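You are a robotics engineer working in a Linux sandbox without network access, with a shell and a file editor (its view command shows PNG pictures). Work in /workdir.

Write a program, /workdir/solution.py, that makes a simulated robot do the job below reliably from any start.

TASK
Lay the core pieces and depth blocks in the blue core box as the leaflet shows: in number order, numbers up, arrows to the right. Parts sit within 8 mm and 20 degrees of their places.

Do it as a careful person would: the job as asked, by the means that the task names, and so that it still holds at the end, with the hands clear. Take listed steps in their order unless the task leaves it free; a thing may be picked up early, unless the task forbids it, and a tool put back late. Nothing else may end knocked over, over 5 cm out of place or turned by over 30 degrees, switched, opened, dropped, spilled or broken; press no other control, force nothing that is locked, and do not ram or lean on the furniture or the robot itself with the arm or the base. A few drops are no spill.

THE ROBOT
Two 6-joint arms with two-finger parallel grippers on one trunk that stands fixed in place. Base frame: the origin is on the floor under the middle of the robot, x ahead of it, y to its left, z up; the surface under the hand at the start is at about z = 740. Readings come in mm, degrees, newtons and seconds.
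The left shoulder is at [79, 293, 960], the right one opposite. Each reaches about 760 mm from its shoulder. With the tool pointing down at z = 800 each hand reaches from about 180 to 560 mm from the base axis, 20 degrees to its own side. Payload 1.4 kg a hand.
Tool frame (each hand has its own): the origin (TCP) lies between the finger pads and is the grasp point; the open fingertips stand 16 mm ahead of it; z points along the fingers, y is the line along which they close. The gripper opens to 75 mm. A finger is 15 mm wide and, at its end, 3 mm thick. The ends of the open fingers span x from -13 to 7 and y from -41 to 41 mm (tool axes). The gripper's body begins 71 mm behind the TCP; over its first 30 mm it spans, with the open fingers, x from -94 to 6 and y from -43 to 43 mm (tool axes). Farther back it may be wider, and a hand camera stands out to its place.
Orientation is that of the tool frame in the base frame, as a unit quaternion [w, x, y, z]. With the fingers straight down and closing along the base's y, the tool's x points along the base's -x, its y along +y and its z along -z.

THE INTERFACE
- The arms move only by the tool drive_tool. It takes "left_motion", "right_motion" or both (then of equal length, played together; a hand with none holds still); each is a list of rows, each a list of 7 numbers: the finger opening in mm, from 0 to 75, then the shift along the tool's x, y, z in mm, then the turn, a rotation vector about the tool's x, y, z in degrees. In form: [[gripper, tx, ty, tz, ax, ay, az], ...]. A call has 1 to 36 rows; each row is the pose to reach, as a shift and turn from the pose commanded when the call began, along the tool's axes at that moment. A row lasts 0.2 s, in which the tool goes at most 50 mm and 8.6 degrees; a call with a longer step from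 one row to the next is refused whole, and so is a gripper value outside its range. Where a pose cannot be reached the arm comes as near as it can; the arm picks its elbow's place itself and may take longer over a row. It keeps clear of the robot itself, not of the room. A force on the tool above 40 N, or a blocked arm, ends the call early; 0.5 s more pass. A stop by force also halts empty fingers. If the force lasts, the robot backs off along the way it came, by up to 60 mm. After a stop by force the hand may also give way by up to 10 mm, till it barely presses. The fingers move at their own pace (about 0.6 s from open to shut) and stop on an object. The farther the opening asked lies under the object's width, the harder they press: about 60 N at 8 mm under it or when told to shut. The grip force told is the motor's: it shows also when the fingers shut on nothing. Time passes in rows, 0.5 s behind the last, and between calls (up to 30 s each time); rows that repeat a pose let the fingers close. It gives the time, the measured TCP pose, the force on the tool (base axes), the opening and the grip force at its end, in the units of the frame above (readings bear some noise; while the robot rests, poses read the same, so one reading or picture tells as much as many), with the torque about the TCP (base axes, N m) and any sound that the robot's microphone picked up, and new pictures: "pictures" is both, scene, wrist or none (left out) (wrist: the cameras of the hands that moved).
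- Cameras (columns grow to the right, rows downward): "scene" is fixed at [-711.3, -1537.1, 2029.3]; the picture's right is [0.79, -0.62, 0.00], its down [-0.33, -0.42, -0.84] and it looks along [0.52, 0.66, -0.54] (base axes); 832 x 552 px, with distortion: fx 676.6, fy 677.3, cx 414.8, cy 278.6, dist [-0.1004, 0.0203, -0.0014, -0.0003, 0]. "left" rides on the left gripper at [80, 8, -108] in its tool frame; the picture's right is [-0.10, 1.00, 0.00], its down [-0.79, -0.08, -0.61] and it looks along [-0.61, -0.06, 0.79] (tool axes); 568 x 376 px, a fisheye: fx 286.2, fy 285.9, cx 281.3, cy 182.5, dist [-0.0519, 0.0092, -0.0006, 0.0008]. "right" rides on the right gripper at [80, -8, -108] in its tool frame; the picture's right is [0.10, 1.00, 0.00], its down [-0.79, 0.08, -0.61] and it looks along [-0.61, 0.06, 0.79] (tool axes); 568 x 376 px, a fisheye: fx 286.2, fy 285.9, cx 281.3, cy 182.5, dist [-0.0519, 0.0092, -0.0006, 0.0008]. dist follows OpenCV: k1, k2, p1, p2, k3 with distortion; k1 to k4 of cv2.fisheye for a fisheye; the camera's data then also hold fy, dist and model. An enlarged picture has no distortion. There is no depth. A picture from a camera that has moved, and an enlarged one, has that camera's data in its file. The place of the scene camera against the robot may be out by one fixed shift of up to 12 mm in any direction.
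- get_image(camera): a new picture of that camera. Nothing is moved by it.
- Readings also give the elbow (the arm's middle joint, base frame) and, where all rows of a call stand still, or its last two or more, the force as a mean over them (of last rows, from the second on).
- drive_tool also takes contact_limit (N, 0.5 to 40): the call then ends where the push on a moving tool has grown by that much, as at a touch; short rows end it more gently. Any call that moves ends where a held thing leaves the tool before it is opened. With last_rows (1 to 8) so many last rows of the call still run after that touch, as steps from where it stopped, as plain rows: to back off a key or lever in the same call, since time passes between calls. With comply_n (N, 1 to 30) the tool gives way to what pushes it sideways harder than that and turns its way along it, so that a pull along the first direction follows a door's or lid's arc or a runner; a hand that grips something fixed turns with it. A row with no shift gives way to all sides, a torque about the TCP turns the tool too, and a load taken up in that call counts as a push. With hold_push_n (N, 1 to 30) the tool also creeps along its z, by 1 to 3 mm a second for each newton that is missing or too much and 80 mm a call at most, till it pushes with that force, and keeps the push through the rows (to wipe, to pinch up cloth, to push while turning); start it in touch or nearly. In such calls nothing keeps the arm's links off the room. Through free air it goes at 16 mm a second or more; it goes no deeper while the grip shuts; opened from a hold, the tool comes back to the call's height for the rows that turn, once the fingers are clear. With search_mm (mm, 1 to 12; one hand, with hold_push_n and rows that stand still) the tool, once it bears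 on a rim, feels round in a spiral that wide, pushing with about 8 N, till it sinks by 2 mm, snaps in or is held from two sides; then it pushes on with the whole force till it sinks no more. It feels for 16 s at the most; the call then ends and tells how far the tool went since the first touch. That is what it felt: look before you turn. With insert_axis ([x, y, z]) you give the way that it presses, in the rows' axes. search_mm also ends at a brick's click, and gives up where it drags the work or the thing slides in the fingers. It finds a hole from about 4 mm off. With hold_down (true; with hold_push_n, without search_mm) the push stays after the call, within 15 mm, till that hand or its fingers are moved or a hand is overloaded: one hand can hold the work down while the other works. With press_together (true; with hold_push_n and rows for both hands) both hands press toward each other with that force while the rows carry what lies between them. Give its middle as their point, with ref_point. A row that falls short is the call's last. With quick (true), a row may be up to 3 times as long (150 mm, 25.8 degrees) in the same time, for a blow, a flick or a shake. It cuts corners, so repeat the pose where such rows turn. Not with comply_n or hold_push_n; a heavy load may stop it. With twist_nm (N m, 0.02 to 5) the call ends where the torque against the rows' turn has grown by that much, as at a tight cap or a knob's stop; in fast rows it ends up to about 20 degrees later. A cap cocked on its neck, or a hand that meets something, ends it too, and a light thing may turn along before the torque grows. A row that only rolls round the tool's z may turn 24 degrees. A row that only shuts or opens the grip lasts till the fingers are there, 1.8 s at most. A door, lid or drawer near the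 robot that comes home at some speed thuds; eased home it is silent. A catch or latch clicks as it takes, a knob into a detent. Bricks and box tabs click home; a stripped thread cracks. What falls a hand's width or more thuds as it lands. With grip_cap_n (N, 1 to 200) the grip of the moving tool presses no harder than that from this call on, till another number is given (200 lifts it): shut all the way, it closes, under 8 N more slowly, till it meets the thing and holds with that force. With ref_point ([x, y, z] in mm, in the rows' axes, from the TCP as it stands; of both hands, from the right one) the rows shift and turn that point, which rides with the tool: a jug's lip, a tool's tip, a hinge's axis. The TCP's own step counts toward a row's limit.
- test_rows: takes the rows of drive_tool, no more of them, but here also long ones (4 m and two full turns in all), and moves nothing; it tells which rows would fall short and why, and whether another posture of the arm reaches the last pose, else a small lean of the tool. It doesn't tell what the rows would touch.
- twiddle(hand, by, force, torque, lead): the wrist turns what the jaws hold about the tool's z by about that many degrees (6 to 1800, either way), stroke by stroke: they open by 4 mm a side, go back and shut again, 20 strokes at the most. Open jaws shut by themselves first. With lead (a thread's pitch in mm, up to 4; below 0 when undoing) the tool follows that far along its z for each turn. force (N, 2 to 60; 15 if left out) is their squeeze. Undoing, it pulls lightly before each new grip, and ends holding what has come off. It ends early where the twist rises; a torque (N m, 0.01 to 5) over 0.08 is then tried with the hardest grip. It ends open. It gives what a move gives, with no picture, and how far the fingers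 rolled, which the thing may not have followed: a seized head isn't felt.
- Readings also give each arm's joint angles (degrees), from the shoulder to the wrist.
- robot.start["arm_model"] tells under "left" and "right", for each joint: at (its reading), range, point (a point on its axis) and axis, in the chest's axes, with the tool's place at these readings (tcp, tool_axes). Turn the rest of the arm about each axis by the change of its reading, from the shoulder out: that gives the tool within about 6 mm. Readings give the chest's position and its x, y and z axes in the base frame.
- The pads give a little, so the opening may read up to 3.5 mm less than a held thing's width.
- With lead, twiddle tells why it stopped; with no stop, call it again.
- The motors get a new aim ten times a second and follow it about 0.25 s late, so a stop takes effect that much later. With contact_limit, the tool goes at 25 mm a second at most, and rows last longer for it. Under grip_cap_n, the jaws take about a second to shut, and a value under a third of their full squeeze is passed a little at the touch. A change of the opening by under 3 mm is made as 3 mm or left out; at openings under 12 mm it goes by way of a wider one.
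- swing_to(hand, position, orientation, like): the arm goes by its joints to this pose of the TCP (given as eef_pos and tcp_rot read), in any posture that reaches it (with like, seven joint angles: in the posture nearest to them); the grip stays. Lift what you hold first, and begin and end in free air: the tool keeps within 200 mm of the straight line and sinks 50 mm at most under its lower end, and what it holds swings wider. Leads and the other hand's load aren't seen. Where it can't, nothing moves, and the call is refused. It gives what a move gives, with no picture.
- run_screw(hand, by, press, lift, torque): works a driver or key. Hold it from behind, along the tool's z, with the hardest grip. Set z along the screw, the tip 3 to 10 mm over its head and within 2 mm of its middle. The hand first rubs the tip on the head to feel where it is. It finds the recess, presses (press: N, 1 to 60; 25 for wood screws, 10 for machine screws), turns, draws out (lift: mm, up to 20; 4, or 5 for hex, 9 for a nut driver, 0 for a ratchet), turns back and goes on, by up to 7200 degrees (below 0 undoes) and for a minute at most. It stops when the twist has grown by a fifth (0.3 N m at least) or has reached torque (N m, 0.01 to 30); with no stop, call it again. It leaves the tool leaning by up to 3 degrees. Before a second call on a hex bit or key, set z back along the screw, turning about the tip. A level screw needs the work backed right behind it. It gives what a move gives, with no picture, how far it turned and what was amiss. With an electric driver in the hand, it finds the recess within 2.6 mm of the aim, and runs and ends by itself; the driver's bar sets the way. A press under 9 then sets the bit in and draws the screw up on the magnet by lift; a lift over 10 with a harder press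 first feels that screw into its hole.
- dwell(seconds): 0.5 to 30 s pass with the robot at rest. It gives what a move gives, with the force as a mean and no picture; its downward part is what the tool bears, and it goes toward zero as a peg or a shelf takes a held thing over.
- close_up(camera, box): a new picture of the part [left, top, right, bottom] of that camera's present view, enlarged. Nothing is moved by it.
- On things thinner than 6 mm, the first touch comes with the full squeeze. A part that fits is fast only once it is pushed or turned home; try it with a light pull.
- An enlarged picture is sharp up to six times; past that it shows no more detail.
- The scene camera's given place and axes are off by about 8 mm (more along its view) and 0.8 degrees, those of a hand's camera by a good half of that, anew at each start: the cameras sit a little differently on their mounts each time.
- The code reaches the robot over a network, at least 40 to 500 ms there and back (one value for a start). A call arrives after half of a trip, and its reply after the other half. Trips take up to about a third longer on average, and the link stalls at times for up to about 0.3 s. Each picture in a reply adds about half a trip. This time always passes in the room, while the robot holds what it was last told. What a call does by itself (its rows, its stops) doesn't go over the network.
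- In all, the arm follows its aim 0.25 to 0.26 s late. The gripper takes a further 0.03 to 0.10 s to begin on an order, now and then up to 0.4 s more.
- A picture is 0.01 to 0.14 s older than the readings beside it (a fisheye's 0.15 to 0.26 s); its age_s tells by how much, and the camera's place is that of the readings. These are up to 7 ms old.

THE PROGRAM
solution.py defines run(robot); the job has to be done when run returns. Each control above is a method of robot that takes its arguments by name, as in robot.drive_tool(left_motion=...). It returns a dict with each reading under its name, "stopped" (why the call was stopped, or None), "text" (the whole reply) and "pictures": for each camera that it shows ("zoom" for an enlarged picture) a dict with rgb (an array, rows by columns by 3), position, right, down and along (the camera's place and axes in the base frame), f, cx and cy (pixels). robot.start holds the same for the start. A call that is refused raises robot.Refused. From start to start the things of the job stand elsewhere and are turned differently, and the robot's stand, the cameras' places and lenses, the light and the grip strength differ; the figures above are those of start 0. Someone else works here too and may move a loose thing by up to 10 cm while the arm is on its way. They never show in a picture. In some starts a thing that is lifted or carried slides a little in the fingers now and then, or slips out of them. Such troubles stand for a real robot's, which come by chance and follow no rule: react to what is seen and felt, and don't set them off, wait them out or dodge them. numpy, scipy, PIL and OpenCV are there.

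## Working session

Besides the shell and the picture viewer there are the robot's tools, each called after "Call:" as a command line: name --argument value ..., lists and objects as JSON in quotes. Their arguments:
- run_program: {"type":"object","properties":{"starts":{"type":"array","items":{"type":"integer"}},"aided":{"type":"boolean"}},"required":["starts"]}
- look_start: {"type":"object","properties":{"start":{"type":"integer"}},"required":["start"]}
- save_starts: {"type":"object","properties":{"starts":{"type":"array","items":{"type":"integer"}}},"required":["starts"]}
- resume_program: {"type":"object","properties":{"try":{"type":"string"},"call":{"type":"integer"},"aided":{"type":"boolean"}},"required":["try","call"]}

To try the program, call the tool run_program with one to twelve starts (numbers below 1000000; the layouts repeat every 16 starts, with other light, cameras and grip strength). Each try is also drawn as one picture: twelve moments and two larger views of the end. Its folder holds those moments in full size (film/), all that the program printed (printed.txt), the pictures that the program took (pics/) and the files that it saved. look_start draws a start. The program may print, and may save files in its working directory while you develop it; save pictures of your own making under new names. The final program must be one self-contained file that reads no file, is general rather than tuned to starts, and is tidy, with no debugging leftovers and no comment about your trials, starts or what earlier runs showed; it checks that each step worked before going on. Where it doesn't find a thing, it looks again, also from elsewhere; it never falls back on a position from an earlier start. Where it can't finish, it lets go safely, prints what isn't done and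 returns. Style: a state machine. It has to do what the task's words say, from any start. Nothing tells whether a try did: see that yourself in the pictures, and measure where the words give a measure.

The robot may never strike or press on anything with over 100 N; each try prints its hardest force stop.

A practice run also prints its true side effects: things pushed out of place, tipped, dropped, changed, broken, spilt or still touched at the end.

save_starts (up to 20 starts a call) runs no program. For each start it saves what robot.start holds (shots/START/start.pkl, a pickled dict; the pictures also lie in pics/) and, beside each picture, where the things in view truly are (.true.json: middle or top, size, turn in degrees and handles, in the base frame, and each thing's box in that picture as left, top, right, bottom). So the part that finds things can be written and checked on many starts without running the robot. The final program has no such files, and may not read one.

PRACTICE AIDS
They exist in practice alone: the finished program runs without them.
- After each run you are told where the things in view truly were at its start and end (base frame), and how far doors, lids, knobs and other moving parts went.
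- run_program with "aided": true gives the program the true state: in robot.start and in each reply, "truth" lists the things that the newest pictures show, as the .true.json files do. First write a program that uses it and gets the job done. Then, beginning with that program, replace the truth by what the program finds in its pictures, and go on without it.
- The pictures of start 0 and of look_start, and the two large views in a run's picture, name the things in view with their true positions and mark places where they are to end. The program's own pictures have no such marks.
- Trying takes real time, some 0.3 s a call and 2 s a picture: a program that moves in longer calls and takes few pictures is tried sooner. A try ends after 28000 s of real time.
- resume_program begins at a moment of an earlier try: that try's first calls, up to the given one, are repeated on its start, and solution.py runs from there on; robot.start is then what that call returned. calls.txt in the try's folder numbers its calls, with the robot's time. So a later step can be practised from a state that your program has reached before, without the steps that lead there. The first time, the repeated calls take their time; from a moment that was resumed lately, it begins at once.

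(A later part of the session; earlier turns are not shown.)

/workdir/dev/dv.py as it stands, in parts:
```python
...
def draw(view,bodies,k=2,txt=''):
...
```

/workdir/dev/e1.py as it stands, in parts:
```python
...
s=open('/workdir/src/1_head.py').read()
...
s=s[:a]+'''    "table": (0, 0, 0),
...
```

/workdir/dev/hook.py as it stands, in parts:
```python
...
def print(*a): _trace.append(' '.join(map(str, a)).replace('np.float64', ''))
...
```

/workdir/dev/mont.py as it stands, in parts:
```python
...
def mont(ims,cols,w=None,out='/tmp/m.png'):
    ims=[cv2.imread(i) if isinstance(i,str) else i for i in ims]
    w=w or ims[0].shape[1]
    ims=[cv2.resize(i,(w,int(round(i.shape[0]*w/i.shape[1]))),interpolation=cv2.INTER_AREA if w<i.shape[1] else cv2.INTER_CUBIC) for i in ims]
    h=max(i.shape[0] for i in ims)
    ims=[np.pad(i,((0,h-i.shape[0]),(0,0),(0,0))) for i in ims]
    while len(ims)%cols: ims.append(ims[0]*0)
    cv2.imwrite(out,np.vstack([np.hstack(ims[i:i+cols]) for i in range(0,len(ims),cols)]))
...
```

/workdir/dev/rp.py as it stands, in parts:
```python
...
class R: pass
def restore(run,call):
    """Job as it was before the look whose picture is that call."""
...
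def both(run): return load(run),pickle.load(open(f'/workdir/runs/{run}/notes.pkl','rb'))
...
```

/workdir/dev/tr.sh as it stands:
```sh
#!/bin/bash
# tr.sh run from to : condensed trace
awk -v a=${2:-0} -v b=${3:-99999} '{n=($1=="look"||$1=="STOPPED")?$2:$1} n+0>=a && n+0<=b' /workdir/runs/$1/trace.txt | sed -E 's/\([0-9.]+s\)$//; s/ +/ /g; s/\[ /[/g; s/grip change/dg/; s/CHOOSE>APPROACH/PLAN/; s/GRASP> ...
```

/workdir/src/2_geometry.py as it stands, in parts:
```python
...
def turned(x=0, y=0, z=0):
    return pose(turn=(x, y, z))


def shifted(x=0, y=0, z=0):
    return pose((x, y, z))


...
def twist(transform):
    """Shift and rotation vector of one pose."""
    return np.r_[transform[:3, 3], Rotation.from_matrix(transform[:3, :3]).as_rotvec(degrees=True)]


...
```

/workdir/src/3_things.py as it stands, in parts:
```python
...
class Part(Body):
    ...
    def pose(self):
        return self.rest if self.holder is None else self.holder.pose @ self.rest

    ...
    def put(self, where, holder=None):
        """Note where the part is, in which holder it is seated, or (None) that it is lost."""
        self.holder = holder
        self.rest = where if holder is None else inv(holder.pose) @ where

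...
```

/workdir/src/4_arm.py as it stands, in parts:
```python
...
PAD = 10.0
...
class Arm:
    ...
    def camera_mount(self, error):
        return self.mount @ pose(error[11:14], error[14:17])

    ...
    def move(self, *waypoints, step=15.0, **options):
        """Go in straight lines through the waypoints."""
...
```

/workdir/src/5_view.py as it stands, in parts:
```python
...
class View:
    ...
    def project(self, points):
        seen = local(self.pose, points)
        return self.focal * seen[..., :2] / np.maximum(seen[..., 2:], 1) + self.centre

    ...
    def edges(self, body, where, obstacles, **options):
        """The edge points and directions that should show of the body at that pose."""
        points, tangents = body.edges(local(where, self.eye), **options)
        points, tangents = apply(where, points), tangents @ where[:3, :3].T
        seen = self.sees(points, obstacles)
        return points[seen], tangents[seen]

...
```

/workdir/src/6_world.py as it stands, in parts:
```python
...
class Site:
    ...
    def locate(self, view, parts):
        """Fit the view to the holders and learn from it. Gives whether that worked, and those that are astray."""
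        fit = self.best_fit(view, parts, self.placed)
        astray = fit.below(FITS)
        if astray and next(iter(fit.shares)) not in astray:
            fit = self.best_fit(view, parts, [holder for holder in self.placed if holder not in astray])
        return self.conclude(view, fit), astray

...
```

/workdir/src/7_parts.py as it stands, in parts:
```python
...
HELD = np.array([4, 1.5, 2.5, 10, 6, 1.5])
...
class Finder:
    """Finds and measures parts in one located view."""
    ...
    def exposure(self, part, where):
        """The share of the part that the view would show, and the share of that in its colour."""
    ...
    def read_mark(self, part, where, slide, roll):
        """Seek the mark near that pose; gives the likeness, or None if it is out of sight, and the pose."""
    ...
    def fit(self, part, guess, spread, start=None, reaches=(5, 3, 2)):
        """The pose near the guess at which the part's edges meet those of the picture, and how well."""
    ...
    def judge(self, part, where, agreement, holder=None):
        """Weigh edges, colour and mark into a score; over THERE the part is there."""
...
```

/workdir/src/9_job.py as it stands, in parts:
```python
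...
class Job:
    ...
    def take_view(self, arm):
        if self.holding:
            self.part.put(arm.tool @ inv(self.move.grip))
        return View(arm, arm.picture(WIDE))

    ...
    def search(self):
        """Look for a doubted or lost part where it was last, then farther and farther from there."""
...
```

Call:
run_program --starts '[32,38,42]'

```text
start 32: the program ran to its end; ended at 1659 s after 591 calls; force stops 0; side effects: none; picture: runs/018_start32/film.png
truly, at the start (base frame, mm): core box middle [453.0, -58.0, 770.0], turned -87.0 degrees; green depth block middle [406.0, 217.0, 766.0], turned -90.0 degrees; sandstone core piece middle [474.0, -342.0, 765.0], turned -90.0 degrees; sandstone core piece middle [542.0, 331.0, 765.0], turned 90.0 degrees; sandstone core piece middle [338.0, -454.0, 765.0], turned -90.0 degrees; mudstone core piece middle [338.0, 337.0, 765.0], turned -90.0 degrees; mudstone core piece middle [542.0, -448.0, 765.0], turned 90.0 degrees; mudstone core piece middle [474.0, 222.0, 765.0], turned -90.0 degrees; yellow depth block middle [406.0, -337.0, 766.0], turned -90.0 degrees; limestone core piece middle [406.0, 330.0, 765.0], turned -90.0 degrees; limestone core piece middle [474.0, -450.0, 765.0], turned -90.0 degrees; limestone core piece middle [338.0, 221.0, 765.0], turned 90.0 degrees; shale core piece middle [542.0, -333.0, 765.0], turned -90.0 degrees; orange depth block middle [474.0, 333.0, 766.0], turned -90.0 degrees; shale core piece middle [338.0, -332.0, 765.0], turned 90.0 degrees; shale core piece middle [542.0, 222.0, 765.0], turned -90.0 degrees
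truly, at the end (base frame, mm): core box middle [456.0, -59.0, 770.0], turned -86.0 degrees; green depth block middle [516.0, 98.0, 770.0], turned -86.0 degrees; sandstone core piece middle [518.0, 49.0, 769.0], turned -87.0 degrees; sandstone core piece middle [523.0, -21.0, 769.0], turned -87.0 degrees; sandstone core piece middle [530.0, -103.0, 769.0], turned -86.0 degrees; mudstone core piece middle [532.0, -173.0, 769.0], turned -86.0 degrees; mudstone core piece middle [449.0, 62.0, 769.0], turned -86.0 degrees; mudstone core piece middle [454.0, -1.0, 769.0], turned -87.0 degrees; yellow depth block middle [458.0, -47.0, 770.0], turned -86.0 degrees; limestone core piece middle [462.0, -112.0, 769.0], turned -86.0 degrees; limestone core piece middle [466.0, -186.0, 769.0], turned -86.0 degrees; limestone core piece middle [381.0, 62.0, 769.0], turned -86.0 degrees; shale core piece middle [387.0, 4.0, 769.0], turned -86.0 degrees; orange depth block middle [389.0, -45.0, 770.0], turned -86.0 degrees; shale core piece middle [393.0, -105.0, 769.0], turned -86.0 degrees; shale core piece middle [395.0, -168.0, 769.0], turned -86.0 degrees
home 16 along [0, 1, 0, -2, -4, -1, -1, -4, -3, -2, 0, -2, -2, -3, -3, -2] max [4.2 2.2 0.3 3.2 1.7 0.8] moves 41 failed looks 0 stops 2 searches 16 diverts 6 calls 592 ['The core piece 1 slipped out of the hand.', 'The core piece 2 slipped out of the hand.', 'The core piece 3 slipped out of the hand.', 'The core piece 4 slipped out of the hand.', 'The core piece 5 slipped out of the hand.', 'The depth block 12.4 slipped out of the hand.']

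start 38: the program ran to its end; ended at 1453 s after 604 calls; force stops 0; side effects: none; picture: runs/018_start38/film.png
truly, at the start (base frame, mm): core box middle [506.0, 36.0, 770.0], turned -89.0 degrees; green depth block middle [456.0, 317.0, 766.0], turned -90.0 degrees; sandstone core piece middle [524.0, -242.0, 765.0], turned -90.0 degrees; sandstone core piece middle [592.0, 431.0, 765.0], turned 90.0 degrees; sandstone core piece middle [388.0, -354.0, 765.0], turned -90.0 degrees; mudstone core piece middle [388.0, 437.0, 765.0], turned -90.0 degrees; mudstone core piece middle [592.0, -348.0, 765.0], turned 90.0 degrees; mudstone core piece middle [524.0, 322.0, 765.0], turned -90.0 degrees; yellow depth block middle [456.0, -237.0, 766.0], turned -90.0 degrees; limestone core piece middle [456.0, 430.0, 765.0], turned -90.0 degrees; limestone core piece middle [524.0, -350.0, 765.0], turned -90.0 degrees; limestone core piece middle [388.0, 321.0, 765.0], turned 90.0 degrees; shale core piece middle [592.0, -233.0, 765.0], turned -90.0 degrees; orange depth block middle [524.0, 433.0, 766.0], turned -90.0 degrees; shale core piece middle [388.0, -232.0, 765.0], turned 90.0 degrees; shale core piece middle [592.0, 322.0, 765.0], turned -90.0 degrees
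truly, at the end (base frame, mm): core box middle [511.0, 37.0, 770.0], turned -89.0 degrees; green depth block middle [579.0, 192.0, 770.0], turned -89.0 degrees; sandstone core piece middle [580.0, 144.0, 769.0], turned -89.0 degrees; sandstone core piece middle [579.0, 73.0, 769.0], turned -90.0 degrees; sandstone core piece middle [584.0, -13.0, 769.0], turned -89.0 degrees; mudstone core piece middle [581.0, -85.0, 769.0], turned -90.0 degrees; mudstone core piece middle [512.0, 156.0, 769.0], turned -89.0 degrees; mudstone core piece middle [513.0, 94.0, 769.0], turned -90.0 degrees; yellow depth block middle [514.0, 47.0, 770.0], turned -89.0 degrees; limestone core piece middle [513.0, -18.0, 769.0], turned -90.0 degrees; limestone core piece middle [514.0, -92.0, 769.0], turned -89.0 degrees; limestone core piece middle [442.0, 161.0, 769.0], turned -89.0 degrees; shale core piece middle [445.0, 101.0, 769.0], turned -89.0 degrees; orange depth block middle [445.0, 54.0, 770.0], turned -89.0 degrees; shale core piece middle [447.0, -6.0, 769.0], turned -89.0 degrees; shale core piece middle [447.0, -68.0, 769.0], turned -90.0 degrees
home 16 along [-1, -3, -2, 0, 0, 1, -2, -2, -1, -1, 1, 0, -2, -2, -3, -4] max [4.2 2.3 0.2 3.3 1.  0.8] moves 42 failed looks 0 stops 0 searches 16 diverts 0 calls 605 ['The depth block 12.0 slipped out of the hand.', 'The core piece 1 slipped out of the hand.', 'The core piece 2 slipped out of the hand.', 'The core piece 3 slipped out of the hand.', 'The core piece 4 slipped out of the hand.', 'The core piece 5 slipped out of the hand.']

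start 42: the program ran to its end; ended at 1245 s after 490 calls; force stops 0; side effects: none; picture: runs/018_start42/film.png
truly, at the start (base frame, mm): core box middle [376.0, 97.0, 770.0], turned -87.0 degrees; green depth block middle [306.0, 367.0, 766.0], turned -90.0 degrees; sandstone core piece middle [374.0, -192.0, 765.0], turned -90.0 degrees; sandstone core piece middle [442.0, 481.0, 765.0], turned 90.0 degrees; sandstone core piece middle [238.0, -304.0, 765.0], turned -90.0 degrees; mudstone core piece middle [238.0, 487.0, 765.0], turned -90.0 degrees; mudstone core piece middle [442.0, -298.0, 765.0], turned 90.0 degrees; mudstone core piece middle [374.0, 372.0, 765.0], turned -90.0 degrees; yellow depth block middle [306.0, -187.0, 766.0], turned -90.0 degrees; limestone core piece middle [306.0, 480.0, 765.0], turned -90.0 degrees; limestone core piece middle [374.0, -300.0, 765.0], turned -90.0 degrees; limestone core piece middle [238.0, 371.0, 765.0], turned 90.0 degrees; shale core piece middle [442.0, -183.0, 765.0], turned -90.0 degrees; orange depth block middle [374.0, 483.0, 766.0], turned -90.0 degrees; shale core piece middle [238.0, -182.0, 765.0], turned 90.0 degrees; shale core piece middle [442.0, 372.0, 765.0], turned -90.0 degrees
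truly, at the end (base frame, mm): core box middle [377.0, 97.0, 770.0], turned -87.0 degrees; green depth block middle [438.0, 252.0, 770.0], turned -87.0 degrees; sandstone core piece middle [441.0, 204.0, 769.0], turned -87.0 degrees; sandstone core piece middle [446.0, 134.0, 769.0], turned -87.0 degrees; sandstone core piece middle [453.0, 53.0, 769.0], turned -87.0 degrees; mudstone core piece middle [455.0, -21.0, 769.0], turned -87.0 degrees; mudstone core piece middle [374.0, 217.0, 769.0], turned -87.0 degrees; mudstone core piece middle [374.0, 153.0, 769.0], turned -87.0 degrees; yellow depth block middle [380.0, 108.0, 770.0], turned -87.0 degrees; limestone core piece middle [382.0, 42.0, 769.0], turned -87.0 degrees; limestone core piece middle [388.0, -30.0, 769.0], turned -86.0 degrees; limestone core piece middle [303.0, 218.0, 769.0], turned -87.0 degrees; shale core piece middle [309.0, 159.0, 769.0], turned -87.0 degrees; orange depth block middle [310.0, 111.0, 770.0], turned -87.0 degrees; shale core piece middle [318.0, 51.0, 769.0], turned -87.0 degrees; shale core piece middle [317.0, -10.0, 769.0], turned -86.0 degrees
home 16 along [2, 0, 1, -2, 0, 0, 0, -3, -1, -2, 0, 0, -2, -3, -4, -6] max [5.7 3.  0.2 2.9 2.2 0.4] moves 36 failed looks 0 stops 1 searches 15 diverts 0 calls 491 ['The depth block 12.0 slipped out of the hand.', 'The core piece 2 slipped out of the hand.', 'The core piece 3 slipped out of the hand.', 'The core piece 3 slipped out of the hand.', 'The core piece 4 slipped out of the hand.', 'The core piece 5 slipped out of the hand.']
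```

```bash
cd /workdir; for r in 32 38 42; do echo == $r; grep -A4 HACKDROP runs/018_start$r/trace.txt | grep -E 'look' | sed -E 's/.*[0-9]s +//; s/ +/ /g' | cut -c1-70 | tr '\n' '|'; echo; done; W=170 dev/tr.sh 018_start32 | grep -B6 -A6 DIVERT | head -70; W=170 dev/tr.sh 018_start42 450 | tail -16
```

```text
== 32
1:[ 471.6 -337. 764.8] y-90 r-19 p-0|2:[530.2 332.4 765.1] y90 r-0 p-0|3:[ 331.3 -454.2 764.9] y-90 r0 p-0|4:[327.9 334. 765. ] y-89 r-0 p0|DOUBT 8; 5:[ 534.1 -448.8 765.1] y90 r-0 p0|12.4:[ 400.3 -333.9 765.2] y-90 r-1 p0|7:[396.9 334.7 765.1] y-90 r-0 p-0|8:[ 469.7 -481.2 764.8] y-90 r-23 p0|12:[533.4 229.4 765. ] y-89 r1 p0|9:[328.9 216.4 765.1] y89 r-0 p-0|10:[ 532.4 -324.5 764.9] y-90 r-3 p0|12.7:[465.9 338.9 765.1] y-90 r1 p0|11:[ 331. -332.3 765. ] y90 r1 p0|
== 38
12.0:[449. 313. 765.2] y-91 r-1 p-0|1:[ 513.3 -243.7 765.1] y-90 r1 p0|2:[586.7 424.7 765.1] y88 r-1 p0|3:[ 375. -361.5 764.9] y-91 r1 p-0|4:[381.4 426.7 765. ] y-90 r1 p0|5:[ 580.1 -359.3 765. ] y90 r-3 p0|6:[517.9 310.8 764.9] y-90 r0 p-0|12.4:[ 446.8 -243.7 765.2] y-90 r-1 p-0|7:[452.7 431.2 765.1] y-90 r-0 p-0|8:[ 513.2 -360.9 765.1] y-90 r0 p0|10:[ 586.2 -244.9 765. ] y-91 r-2 p0|12:[585.3 309.4 764.9] y-91 r1 p0|9:[386.3 327.2 765.1] y90 r13 p0|12.7:[520.5 426.5 765.2] y-90 r-0 p-0|11:[ 380.3 -240.6 764.9] y89 r26 p0|12.9:[ 446.1 -360. 765.2] y-91 r-1 p0|
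== 42
12.0:[298.7 365.4 765.1] y-91 r-2 p-2|2:[437.5 480.2 765.1] y90 r-0 p-0|3:[ 230.4 -306.8 765. ] y-90 r0 p-0|4:[233.3 481.2 765. ] y-90 r-0 p0|5:[ 433.2 -307.6 765. ] y90 r-1 p0|6:[367.6 363.4 765. ] y-90 r0 p0|7:[299.8 390.9 765. ] y-90 r0 p-0|8:[ 366.8 -306.8 765. ] y-90 r0 p0|9:[232.6 367.9 765. ] y89 r-0 p0|10:[ 431.5 -189.8 765.1] y-90 r-6 p0|12.7:[369.1 479.8 765.2] y-90 r-0 p-0|11:[ 233.3 -194.4 765. ] y89 r18 p-0|12:[432.8 362.6 765.1] y-90 r-4 p0|12.9:[ 298.1 -312.7 765.2] y-89 r-1 p-0|
100 CARRY>CHOOSE 
 look 102 left [0.86] [0.1 0.2 -0.2] 0.4s 2:[530.2 332.4 765.1] y90 r-0 p-0
102 SEARCH>CHOOSE 
102 PLAN 2:[530.2 332.4 765.1] y90 r-0 p-0 | left cost 4.7 HOME -> [514. -18. 769.] r0  [-4. 23.] -> [5. -23.] 
108 GRASP gap 41.8 dg [-0.3 0. 1.1 0.2 -0.1 -0. ] F [-3.0, 0.0, 0.2] 
 look 111 left [0.89] [-0.2 0.3 -0.6] 0.9s NOT SEEN
113 CARRY>DIVERT 
113 DIVERT>CARRY 2:[512.5 -27.8 823.1] y-83 r2 p-39 LOOSE | left cost 4.7 HOME -> [515. -18. 769.] r0  [5. -23.] -> [4. -51.] 
 look 115 left [0.78] [-0.3 -0.1 -0.2] 0.9s DOUBT 8; NOT SEEN
115 CARRY>DIVERT 
115 DIVERT>CARRY 2:[514.5 -18.7 819.8] y-86 r-0 p-1 LOOSE | left cost 4.7 HOME -> [514. -18. 769.] r0  [5. -50.] -> [4. -51.] 
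 look 117 left [0.79] [-0.1 -0.1 -0. ] 0.9s NOT SEEN
117 CARRY>DIVERT 
117 DIVERT>CARRY 2:[515.1 -18.2 824.7] y-86 r-0 p0 LOOSE | left cost 4.7 HOME -> [514. -18. 769.] r0  [4. -51.] -> [4. -51.] 
 look 119 left [0.8] [-0.3 -0.1 -0.1] 0.9s NOT SEEN
119 CARRY>DIVERT 
119 DIVERT>CARRY 2:[514.5 -16.8 823.5] y-87 r-0 p0 LOOSE | left cost 4.7 HOME -> [514. -18. 769.] r0  [4. -51.] -> [4. -51.] 
 look 121 left [0.78] [0.5 -0.1 -0.2] 0.9s NOT SEEN
121 CARRY>DIVERT 
121 DIVERT>CARRY 2:[513. -19.8 824.6] y-87 r0 p-0 LOOSE | left cost 4.7 HOME -> [514. -18. 769.] r0  [4. -51.] -> [4. -51.] 
 look 123 left [0.79] [-0.2 -0.3 -0. ] 0.9s NOT SEEN
123 CARRY>DIVERT 
123 DIVERT>CARRY 2:[515.9 -18.1 824.7] y-87 r0 p-0 LOOSE | left cost 4.7 HOME -> [515. -18. 769.] r0  [4. -51.] -> [4. -51.] 
 look 125 left [0.8] [-0.4 -0.2 0.1] 0.9s NOT SEEN
125 CARRY gap 41.8 dg [-0. -0. 0. 0. -0. -0.] berth [11. 11.] 
 STOPPED 126 touch row 4
126 LOWER miss [10.1 5.7 33.8 0.2 0.8 1.5] F [2.3, -1.4, 2.5] 
 look 129 left [0.86] [-0.6 -0.5 0.1] 3.0s 2:[514.6 -56.6 769.2] y-87 r-38 p0 GUESS
129 REL 2:[514.6 -56.6 769.2] y-87 r-38 p0 GUESS off [35.6 -2.5 -0.1 -37.7 -0. -0.1] 
455 GRASP gap 41.1 dg [-0.2 0. 0.1 0.1 0.1 0. ] F [-1.2, -0.3, -0.4] 
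456 HACKDROP row 3/30 at [298. -307. 857.]
459 CARRY>CHOOSE 
 look 461 right [0.87] [-0.2 0.1 -0.2] 0.2s 12.9:[298.1 -312.7 765.2] y-89 r-1 p-0
461 SEARCH>CHOOSE 
461 PLAN 12.9:[298.1 -312.7 765.2] y-89 r-1 p-0 | right cost 0.0 HOME -> [314. -62. 769.] r0  [-1. -0.] -> [0. -0.] 
465 GRASP gap 41.1 dg [-1. 0. 0.3 0.2 -0.4 0. ] F [-0.4, -0.7, 0.5] 
467 CARRY gap 40.8 dg [-2. -0.6 -1. -0.8 1. -0.3] berth [6.5 -2.8] 
474 LOWER miss [2. -0.9 1.6 -0.1 -0.1 -0.3] F [-2.6, 3.7, 25.3] 
 look 477 right [0.92, 0.94] [-0.7 0.5 -0. ] 0.3s 12.9:[314.9 -58.2 769.7] y-86 r-1 p-1
477 REL 12.9:[314.9 -58.2 769.7] y-86 r-1 p-1 off [-5.3 0.7 0.4 -0.9 0.7 0.9] 
477 PLAN 12.9:[314.9 -58.2 769.7] y-86 r-1 p-1 | right cost 0.0 HOME -> [314. -62. 769.] r0  [-1. -0.] -> [0. -1.] 
479 APPROACH>CHOOSE 
488 INSPECT>CHOOSE 
490 FINISH>DONE 
```

```bash
cd /workdir; W=200 dev/tr.sh 018_start32 103 175 | grep -v DIVERT; cd dev; python rp.py 018_start32 105 111 115 129; sed -n 108,114p ../runs/018_start32/calls.txt | cut -c1-200
```

```text
108 GRASP gap 41.8 dg [-0.3 0. 1.1 0.2 -0.1 -0. ] F [-3.0, 0.0, 0.2] 
 look 111 left [0.89] [-0.2 0.3 -0.6] 0.9s NOT SEEN
 look 115 left [0.78] [-0.3 -0.1 -0.2] 0.9s DOUBT 8; NOT SEEN
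 look 117 left [0.79] [-0.1 -0.1 -0. ] 0.9s NOT SEEN
 look 119 left [0.8] [-0.3 -0.1 -0.1] 0.9s NOT SEEN
 look 121 left [0.78] [0.5 -0.1 -0.2] 0.9s NOT SEEN
 look 123 left [0.79] [-0.2 -0.3 -0. ] 0.9s NOT SEEN
 look 125 left [0.8] [-0.4 -0.2 0.1] 0.9s NOT SEEN
125 CARRY gap 41.8 dg [-0. -0. 0. 0. -0. -0.] berth [11. 11.] 
 STOPPED 126 touch row 4
126 LOWER miss [10.1 5.7 33.8 0.2 0.8 1.5] F [2.3, -1.4, 2.5] 
 look 129 left [0.86] [-0.6 -0.5 0.1] 3.0s 2:[514.6 -56.6 769.2] y-87 r-38 p0 GUESS
129 REL 2:[514.6 -56.6 769.2] y-87 r-38 p0 GUESS off [35.6 -2.5 -0.1 -37.7 -0. -0.1] 
133 SEARCH>CHOOSE 
133 PLAN 2:[514.9 -56.7 769.2] y-87 r-38 p0 GUESS | right cost 9.7 relay -> [525. -105. 771.] r-8  [0. -0.] -> [29. 2.] 
 look 136 right [0.95] [-0.2 -0.4 -0.7] 0.4s 2:[514.4 -47.3 769.8] y-87 r23 p-0
136 APPROACH>CHOOSE 
136 PLAN 2:[514.4 -47.3 769.8] y-87 r23 p-0 | right cost 6.6 relay -> [455. -82. 771.] r0  [4. 0.] -> [18. 1.] 
141 GRASP gap 41.7 dg [0.3 0. 0.5 -0. 0.2 -0. ] F [-2.9, -3.4, 1.6] 
144 CARRY gap 41.7 dg [-0.3 0.2 0.8 0.3 -0.1 -0.2] berth [0. 0.] 
146 LOWER miss [-0.4 0.1 -0.4 0. 0.4 0.1] F [1.7, 0.3, -0.3] 
 look 149 right [0.91] [-0.9 0.6 -0.3] 0.2s 2:[454.2 -81.7 769.6] y93 r20 p-0
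149 REL 2:[454.2 -81.7 769.6] y93 r20 p-0 off [0.8 1.4 -1.2 20.4 0. -0.1] 
149 PLAN 2:[454.2 -81.7 769.6] y93 r20 p-0 | right cost 4.8 relay -> [459. -81. 771.] r0  [0. 0.] -> [20. 1.] 
155 GRASP>SHIFT gap 41.7 dg [-1. 0. -1. 0.3 -0.3 0. ] F [3.2, 2.3, 1.0] 
158 SHIFT>RELEASE miss [0.3 0.2 1. 0. 0.1 0.3] F [-2.7, -1.9, 1.0] 
 look 161 right [0.92] [-0.4 0.1 -0.4] 0.2s 2:[454.2 -80.8 769.6] y94 r21 p-0
161 REL 2:[454.2 -80.8 769.6] y94 r21 p-0 off [0.9 4.5 -1.5 20.9 0. 0.1] 
161 PLAN 2:[454.2 -80.8 769.6] y94 r21 p-0 | right cost 4.9 relay -> [459. -81. 771.] r-0  [0. 0.] -> [20. 1.] 
167 GRASP>SHIFT gap 41.7 dg [-0.1 0. -0.6 0.3 -0. 0. ] F [2.5, 3.0, 0.6] 
171 SHIFT>RELEASE miss [-1. 0.5 0.4 0.1 0.4 0.2] F [-2.1, -0.9, 2.6] 
 look 174 right [0.92] [-0.8 0.5 -0.4] 0.2s 2:[454.3 -80.7 769.6] y94 r21 p0
174 REL 2:[454.3 -80.7 769.6] y94 r21 p0 off [0.2 4.5 -1.5 20.8 -0. 0. ] 
174 PLAN 2:[454.3 -80.7 769.6] y94 r21 p0 | right cost 4.8 relay -> [459. -80. 771.] r-0  [-0. 0.] -> [20. 1.] 
105 True doubt [] 0.4s 2:[529.9 334.2 765.2] y90 r-0 p0; 7:[396.4 336.8 765.2] y-90 r1 p-0; 12.7:[464.1 337.4 765. ] y-89 r-1 p-1
111 False doubt [] 1.2s 1:[508.3  54.1 769.5] y-87 r-0 p-0
115 False doubt ['8'] 1.0s 
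129 True doubt [] 4.0s 1:[508.4  55.5 769.4] y-87 r0 p-0; 2:[514.6 -56.6 769.2] y-87 r-38 p0 GUESS
108 269.5 s drive_tool
109 277.3 s drive_tool
110 280.1 s drive_tool
111 280.2 s close_up
112 282.6 s drive_tool
113 282.7 s close_up
114 291.4 s drive_tool
```

View /tmp/m.png

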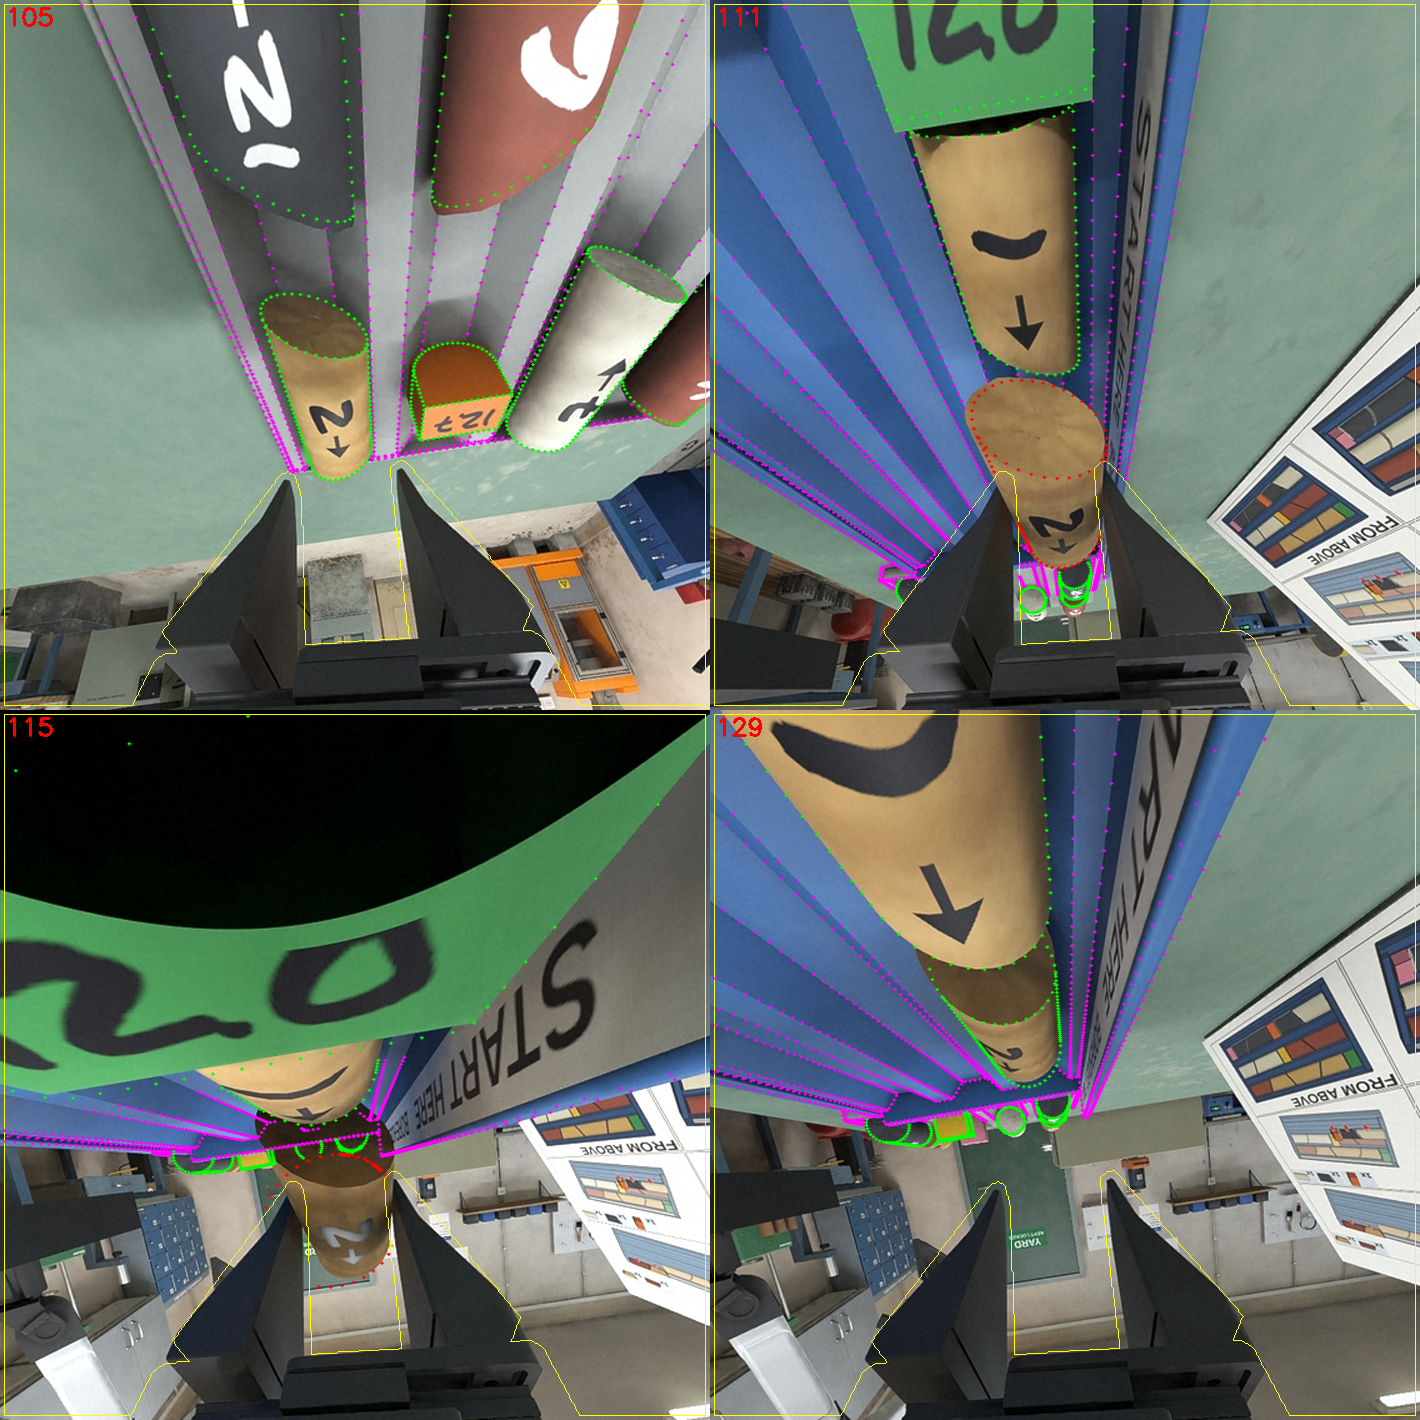

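```bash
cd /workdir/dev; cat > h1.py <<'E'
from rp import *
run=both(sys.argv[1]);ims=[]
for c in map(int,sys.argv[2:]):
    job,arm,w=restore(run,c);v=job.take_view(arm);job.site.locate(v,job.parts);F=Finder(v,job.site.found,job.parts);part=w
    tool=v.pose@inv(arm.camera_mount(arm.error));guess=tool@inv(job.move.grip)
    for slide,swing,sink in product((14,40),(0,12,-12,25,-25,40,-40),(0,)):
        turn=tool@shifted(z=PAD+sink)@turned(y=swing)@shifted(z=-PAD)@inv(tool)
        l,start=F.read_mark(part,turn@guess,slide,25);wh,ag=F.fit(part,start,HELD);s=F.judge(part,wh,ag)
        print(c,slide,swing,'like',l and round(float(l),2),'ag %.2f'%ag,'exp',np.round(F.exposure(part,wh),2).tolist(),'like2',F.read_mark(part,wh,2,6)[0],'score %.2f'%s.score,twist(inv(guess)@wh))
    part.put(guess);ims.append(draw(v,[part],3,str(c))[500:1000,300:850])
mont(ims,2)
E
python h1.py 018_start32 111 113 115
```

```text
111 14 0 like 0.83 ag 0.50 exp [0.95, 0.93] like2 0.8518408 score 0.62 [ 3.8 -0.1  0.4  1.  -0.6 -0.4]
111 14 12 like None ag 0.43 exp [0.94, 0.91] like2 None score 0.43 [ 0.3  0.2 -0.  -0.  11.9  1. ]
111 14 -12 like 0.56 ag 0.42 exp [0.96, 0.81] like2 0.10887806 score 0.00 [  0.7   0.7  -0.2   2.6 -12.1  -0.9]
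111 14 25 like None ag 0.25 exp [0.83, 0.9] like2 None score 0.25 [-0.8 -0.2  0.2  0.4 24.4  1.9]
111 14 -25 like 0.41 ag 0.33 exp [0.95, 0.74] like2 0.01746376 score 0.00 [  0.9   0.2  -0.    0.9 -24.   -1.6]
111 14 40 like None ag 0.35 exp [0.7, 0.96] like2 None score 0.35 [-0.7  0.2  0.4 -0.3 39.1  3. ]
111 14 -40 like 0.3 ag 0.35 exp [0.94, 0.72] like2 0.008435505 score 0.00 [  0.5  -0.1   0.1  -1.1 -38.8  -3.3]
111 40 0 like 0.83 ag 0.50 exp [0.95, 0.93] like2 0.8518408 score 0.62 [ 3.8 -0.1  0.4  1.  -0.6 -0.4]
111 40 12 like None ag 0.43 exp [0.94, 0.91] like2 None score 0.43 [ 0.3  0.2 -0.  -0.  11.9  1. ]
111 40 -12 like 0.56 ag 0.42 exp [0.96, 0.81] like2 0.10887806 score 0.00 [  0.7   0.7  -0.2   2.6 -12.1  -0.9]
111 40 25 like None ag 0.25 exp [0.83, 0.9] like2 None score 0.25 [-0.8 -0.2  0.2  0.4 24.4  1.9]
111 40 -25 like 0.39 ag 0.33 exp [0.95, 0.74] like2 0.01746376 score 0.00 [  0.9   0.2  -0.    0.9 -24.   -1.6]
111 40 40 like None ag 0.35 exp [0.7, 0.96] like2 None score 0.35 [-0.7  0.2  0.4 -0.3 39.1  3. ]
111 40 -40 like 0.38 ag 0.35 exp [0.94, 0.72] like2 0.008435505 score 0.00 [  0.5  -0.1   0.1  -1.1 -38.8  -3.3]
113 14 0 like 0.82 ag 0.53 exp [0.95, 0.92] like2 0.85609365 score 0.65 [ 2.6 -0.3  0.8  0.6 -0.3 -0.5]
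113 14 12 like None ag 0.43 exp [0.94, 0.9] like2 None score 0.43 [ 0.3  0.3 -0.1  0.2 11.8  0.9]
113 14 -12 like 0.56 ag 0.32 exp [0.95, 0.78] like2 0.13069664 score 0.00 [  0.6   0.3   0.4   1.7 -12.4  -0.8]
113 14 25 like None ag 0.28 exp [0.84, 0.9] like2 None score 0.28 [-0.4  0.1  0.1  0.1 25.1  1.8]
113 14 -25 like 0.39 ag 0.39 exp [0.95, 0.74] like2 0.0031834764 score 0.00 [  1.   -0.1   0.4  -0.2 -25.8  -2. ]
113 14 40 like None ag 0.38 exp [0.7, 0.91] like2 None score 0.38 [ 0.5 -0.8  0.6  1.4 39.2  2.5]
113 14 -40 like 0.3 ag 0.32 exp [0.94, 0.71] like2 0.0029499095 score 0.00 [  1.3  -0.1   0.2  -1.1 -40.2  -3.6]
113 40 0 like 0.82 ag 0.53 exp [0.95, 0.92] like2 0.85609365 score 0.65 [ 2.6 -0.3  0.8  0.6 -0.3 -0.5]
113 40 12 like None ag 0.43 exp [0.94, 0.9] like2 None score 0.43 [ 0.3  0.3 -0.1  0.2 11.8  0.9]
113 40 -12 like 0.56 ag 0.32 exp [0.95, 0.78] like2 0.13069664 score 0.00 [  0.6   0.3   0.4   1.7 -12.4  -0.8]
113 40 25 like None ag 0.28 exp [0.84, 0.9] like2 None score 0.28 [-0.4  0.1  0.1  0.1 25.1  1.8]
113 40 -25 like 0.38 ag 0.39 exp [0.95, 0.74] like2 0.0031834764 score 0.00 [  1.   -0.1   0.4  -0.2 -25.8  -2. ]
113 40 40 like None ag 0.38 exp [0.7, 0.91] like2 None score 0.38 [ 0.5 -0.8  0.6  1.4 39.2  2.5]
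113 40 -40 like 0.31 ag 0.32 exp [0.94, 0.71] like2 0.0029499095 score 0.00 [  1.3  -0.1   0.2  -1.1 -40.2  -3.6]
115 14 0 like None ag 0.38 exp [0.7, 0.87] like2 None score 0.38 [-1.7  0.3 -0.9 -1.6  0.6 -0.4]
115 14 12 like None ag 0.51 exp [0.77, 0.78] like2 None score 0.51 [-0.2  0.2 -0.  -0.1 12.9  0.8]
115 14 -12 like None ag 0.36 exp [0.84, 0.9] like2 None score 0.36 [ -1.    0.3  -0.3   0.2 -12.1  -0.8]
115 14 25 like None ag 0.38 exp [0.82, 0.71] like2 None score 0.38 [-0.3  0.2  0.5 -0.4 24.7  1.6]
115 14 -25 like None ag 0.41 exp [0.86, 0.81] like2 None score 0.41 [ -1.   -0.1   0.4  -0.4 -25.3  -1.3]
115 14 40 like None ag 0.36 exp [0.82, 0.74] like2 None score 0.36 [ 0.2 -0.1  0.1  0.7 40.   2.1]
115 14 -40 like 0.4 ag 0.95 exp [0.82, 0.88] like2 -0.23743512 score 0.00 [ -1.1   0.5   0.4  -1.  -39.4  -2.6]
115 40 0 like None ag 0.38 exp [0.7, 0.87] like2 None score 0.38 [-1.7  0.3 -0.9 -1.6  0.6 -0.4]
115 40 12 like None ag 0.51 exp [0.77, 0.78] like2 None score 0.51 [-0.2  0.2 -0.  -0.1 12.9  0.8]
115 40 -12 like None ag 0.36 exp [0.84, 0.9] like2 None score 0.36 [ -1.    0.3  -0.3   0.2 -12.1  -0.8]
115 40 25 like None ag 0.38 exp [0.82, 0.71] like2 None score 0.38 [-0.3  0.2  0.5 -0.4 24.7  1.6]
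115 40 -25 like None ag 0.41 exp [0.86, 0.81] like2 None score 0.41 [ -1.   -0.1   0.4  -0.4 -25.3  -1.3]
115 40 40 like None ag 0.36 exp [0.82, 0.74] like2 None score 0.36 [ 0.2 -0.1  0.1  0.7 40.   2.1]
115 40 -40 like 0.39 ag 0.95 exp [0.82, 0.88] like2 -0.23743512 score 0.00 [ -1.1   0.5   0.4  -1.  -39.4  -2.6]
```

View /tmp/m.png

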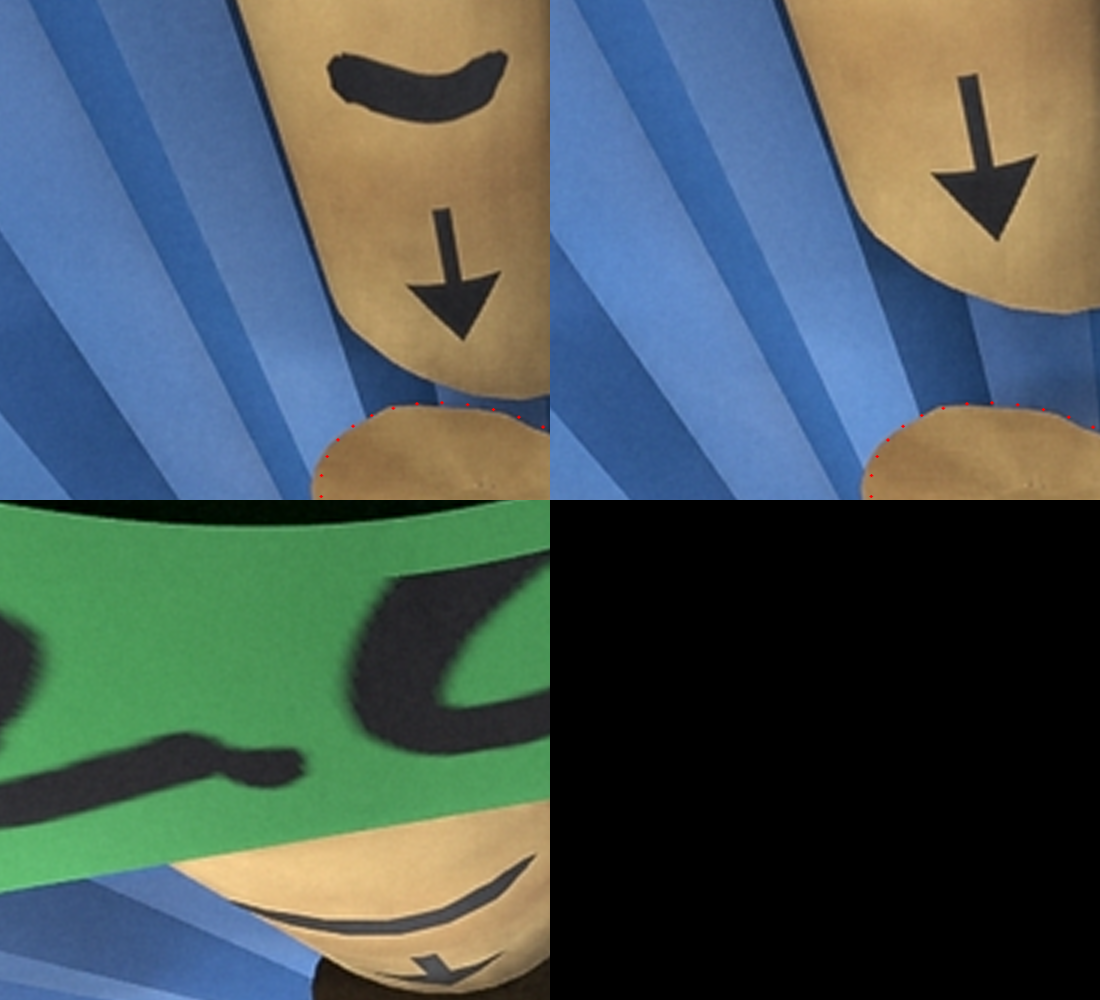

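```bash
cd /workdir; cat > dev/h2.py <<'E'
import glob,re,numpy as np
np.set_printoptions(suppress=True,precision=1,linewidth=200)
A=[];N=[]
for f in sorted(glob.glob('/workdir/runs/01[1-9]*/trace.txt')):
    L=open(f).read().split('\n');part=''
    for i,l in enumerate(L):
        if '>APPROACH' in l: part=l.split()[3].split(':')[0]
        m=re.search(r'CARRY>LOWER gap ([\d.]+) grip change \[(.*?)\]',l)
        if m: A.append(np.array(m[2].split(),float));N.append((f.split('/')[3],l.split()[0],part,m[1]))
A=np.array(A);print(len(A),np.percentile(A,[5,50,95],axis=0))
for a,n in zip(A,N):
    if np.linalg.norm(a[:3])>3.2 or np.linalg.norm(a[3:])>3.5: print(n,a)
E
python dev/h2.py; grep -c 'NOT SEEN' runs/01[3-9]*/trace.txt
```

```text
545 [[-2.  -0.5 -1.7 -1.4 -0.8 -0.4]
 [-0.2  0.   0.1  0.  -0.1  0. ]
 [ 1.5  0.5  1.1  1.7  2.2  0.4]]
('011_start0', '144', '4', '41.6') [-3.7 -1.3 -2.7 -4.8 16.8 -0.7]
('011_start0', '161', '4', '41.6') [-3.9 -1.2 -3.  -3.7 16.9 -0.2]
('011_start0', '178', '4', '41.6') [-3.3 -0.8  0.1 -4.3 20.5 -1. ]
('011_start0', '374', '10', '41.2') [ 2.2  0.5 -6.8  2.2 -1.6 -0.3]
('011_start0', '379', '10', '41.4') [-7.1  0.4  1.2  2.  36.4  0.8]
('011_start2', '94', '2', '41.7') [-4.  -0.7 -0.1 -3.7 25.9 -0.8]
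('011_start2', '253', '4', '41.5') [ 1.6  0.5  0.6  2.5 -8.7  0.3]
('011_start2', '415', '8', '41.5') [-0.7 -0.  -0.2 -0.3  5.   0.1]
('011_start2', '444', '8', '41.5') [-0.4 -0.1 -0.3 -0.2  3.7  0.1]
('011_start6', '349', '5', '42.0') [-1.2  1.1 -1.4  4.7  0.2 -0.3]
('011_start6', '837', '10', '41.5') [-0.6  0.1 -0.2  0.5  3.7 -0.1]
('011_start6', '840', '10', '41.5') [-0.7 -0.1  0.1  0.1  3.5  0.2]
('011_start7', '150', '5', '41.4') [-0.9  0.  -3.9 -1.   2.5  0.2]
('011_start7', '342', '5', '41.4') [-1.2  0.2  0.1  1.7  7.9  0.1]
('012_start2', '978', '9', '41.5') [-2.2 -0.6 -1.9 -3.6  2.2 -0.1]
('013_start18', '74', '2', '41.4') [-1.4  0.4 -5.9 -0.1  3.1  0.1]
('013_start18', '110', '3', '41.4') [-0.9  0.3 -4.  -0.4  2.9  0.1]
('013_start18', '163', '5', '41.2') [-1.  -0.1 -8.1 -0.9  3.  -0.3]
('014_start24', '291', '9', '41.5') [ 0.4  0.5 -4.5  0.9  2.3  0.1]
('014_start25', '266', '12.7', '40.8') [-0.7  0.3 -5.2 -0.6  0.9 -0.1]
('014_start26', '236', '2', '41.5') [-0.8  0.9 -3.6  3.6  1.8  0.2]
('014_start28', '137', '6', '41.6') [-0.6  0.1 -4.2 -0.1  3.1  0. ]
('017_start29', '258', '11', '41.7') [-0.  -0.2 -4.  -0.4  2.3 -0.2]
('017_start30', '113', '4', '41.5') [-0.8  0.3 -5.1 -0.1  4.1 -0. ]
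('018_start32', '263', '4', '41.6') [-1.5 -0.8 -0.4 -4.4  0.1  0.2]
('018_start32', '362', '7', '41.6') [-1.4  0.2 -4.   0.1  1.8 -0. ]
('018_start38', '204', '4', '41.2') [-1.6  0.2 -6.2  0.8  0.1 -0.2]
('018_start38', '265', '5', '41.4') [-1.8 -0.5 -4.6 -1.8  2.2  0.3]
('018_start42', '97', '2', '41.5') [-0.2  1.1 -4.   4.2  1.5 -0. ]
('018_start42', '160', '4', '41.5') [-0.1  0.3 -3.8  0.   2.5 -0.2]
('018_start42', '317', '8', '41.1') [ 0.4  0.1 -6.8  0.4  2.8 -0. ]
runs/013_start17/trace.txt:0
runs/013_start18/trace.txt:0
runs/013_start20/trace.txt:0
runs/013_start21/trace.txt:0
runs/014_start21/trace.txt:0
runs/014_start24/trace.txt:0
runs/014_start25/trace.txt:14
runs/014_start26/trace.txt:22
runs/014_start27/trace.txt:6
runs/014_start28/trace.txt:0
runs/017_start19/trace.txt:0
runs/017_start26/trace.txt:0
runs/017_start29/trace.txt:0
runs/017_start30/trace.txt:0
runs/017_start31/trace.txt:0
runs/018_start32/trace.txt:7
runs/018_start38/trace.txt:1
runs/018_start42/trace.txt:0
```

```bash
cd /workdir/dev; cat > h3.py <<'E'
from rp import *
run=both(sys.argv[1]);ims=[]
for c in map(int,sys.argv[2:]):
    job,arm,w=restore(run,c);v=job.take_view(arm);job.site.locate(v,job.parts);F=Finder(v,job.site.found,job.parts);part=w
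    tool=v.pose@inv(arm.camera_mount(arm.error));guess=tool@inv(job.move.grip);R=[]
    for slide,swing,sink in product((0,14),(0,12,-12,25,-25,40,-40),(0,3,6)):
        turn=tool@shifted(z=PAD+sink)@turned(y=swing)@shifted(z=-PAD)@inv(tool)
        l,start=F.read_mark(part,turn@guess,slide,25) if slide else (0,turn@guess);wh,ag=F.fit(part,start,HELD);s=F.judge(part,wh,ag)
        R.append((ag,slide,swing,sink,F.read_mark(part,wh,2,6)[0],len(v.edges(part,wh,[])[0]),np.round(F.exposure(part,wh),2).tolist(),wh))
    R.sort(key=lambda r:-r[0])
    for r in R[:4]:
        print(c,round(r[0],2),r[1:-1],twist(inv(guess)@r[-1]))
        part.put(r[-1]);u=(v.project(guess[None,:3,3])[0]*4).astype(int);ims.append(draw(v,[part],4,str(c))[u[1]-280:u[1]+200,u[0]-200:u[0]+200])
mont(ims,4)
E
python h3.py 018_start32 111 113
```

```text
111 0.9 (0, 0, 0, np.float32(0.87738425), 74, [0.94, 0.91]) [-1.4 -0.4  2.3 -0.  -0.1  0. ]
111 0.64 (0, 25, 6, None, 84, [0.92, 0.87]) [ 2.7  0.3 -5.8  0.7 25.5  2.2]
111 0.64 (14, 25, 6, None, 84, [0.92, 0.87]) [ 2.7  0.3 -5.8  0.7 25.5  2.2]
111 0.56 (0, 12, 6, None, 68, [0.97, 0.94]) [ 1.6  1.  -5.7  2.2 12.9  1. ]
113 0.92 (0, 0, 0, np.float32(0.86869544), 74, [0.94, 0.92]) [-1.4 -0.4  2.3  0.1 -0.   0. ]
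113 0.55 (0, 12, 6, None, 68, [0.97, 0.93]) [ 1.5  0.9 -5.9  2.2 13.   1. ]
113 0.55 (14, 12, 6, None, 68, [0.97, 0.93]) [ 1.5  0.9 -5.9  2.2 13.   1. ]
113 0.53 (14, 0, 0, np.float32(0.85609365), 72, [0.95, 0.92]) [ 2.6 -0.3  0.8  0.6 -0.3 -0.5]
```

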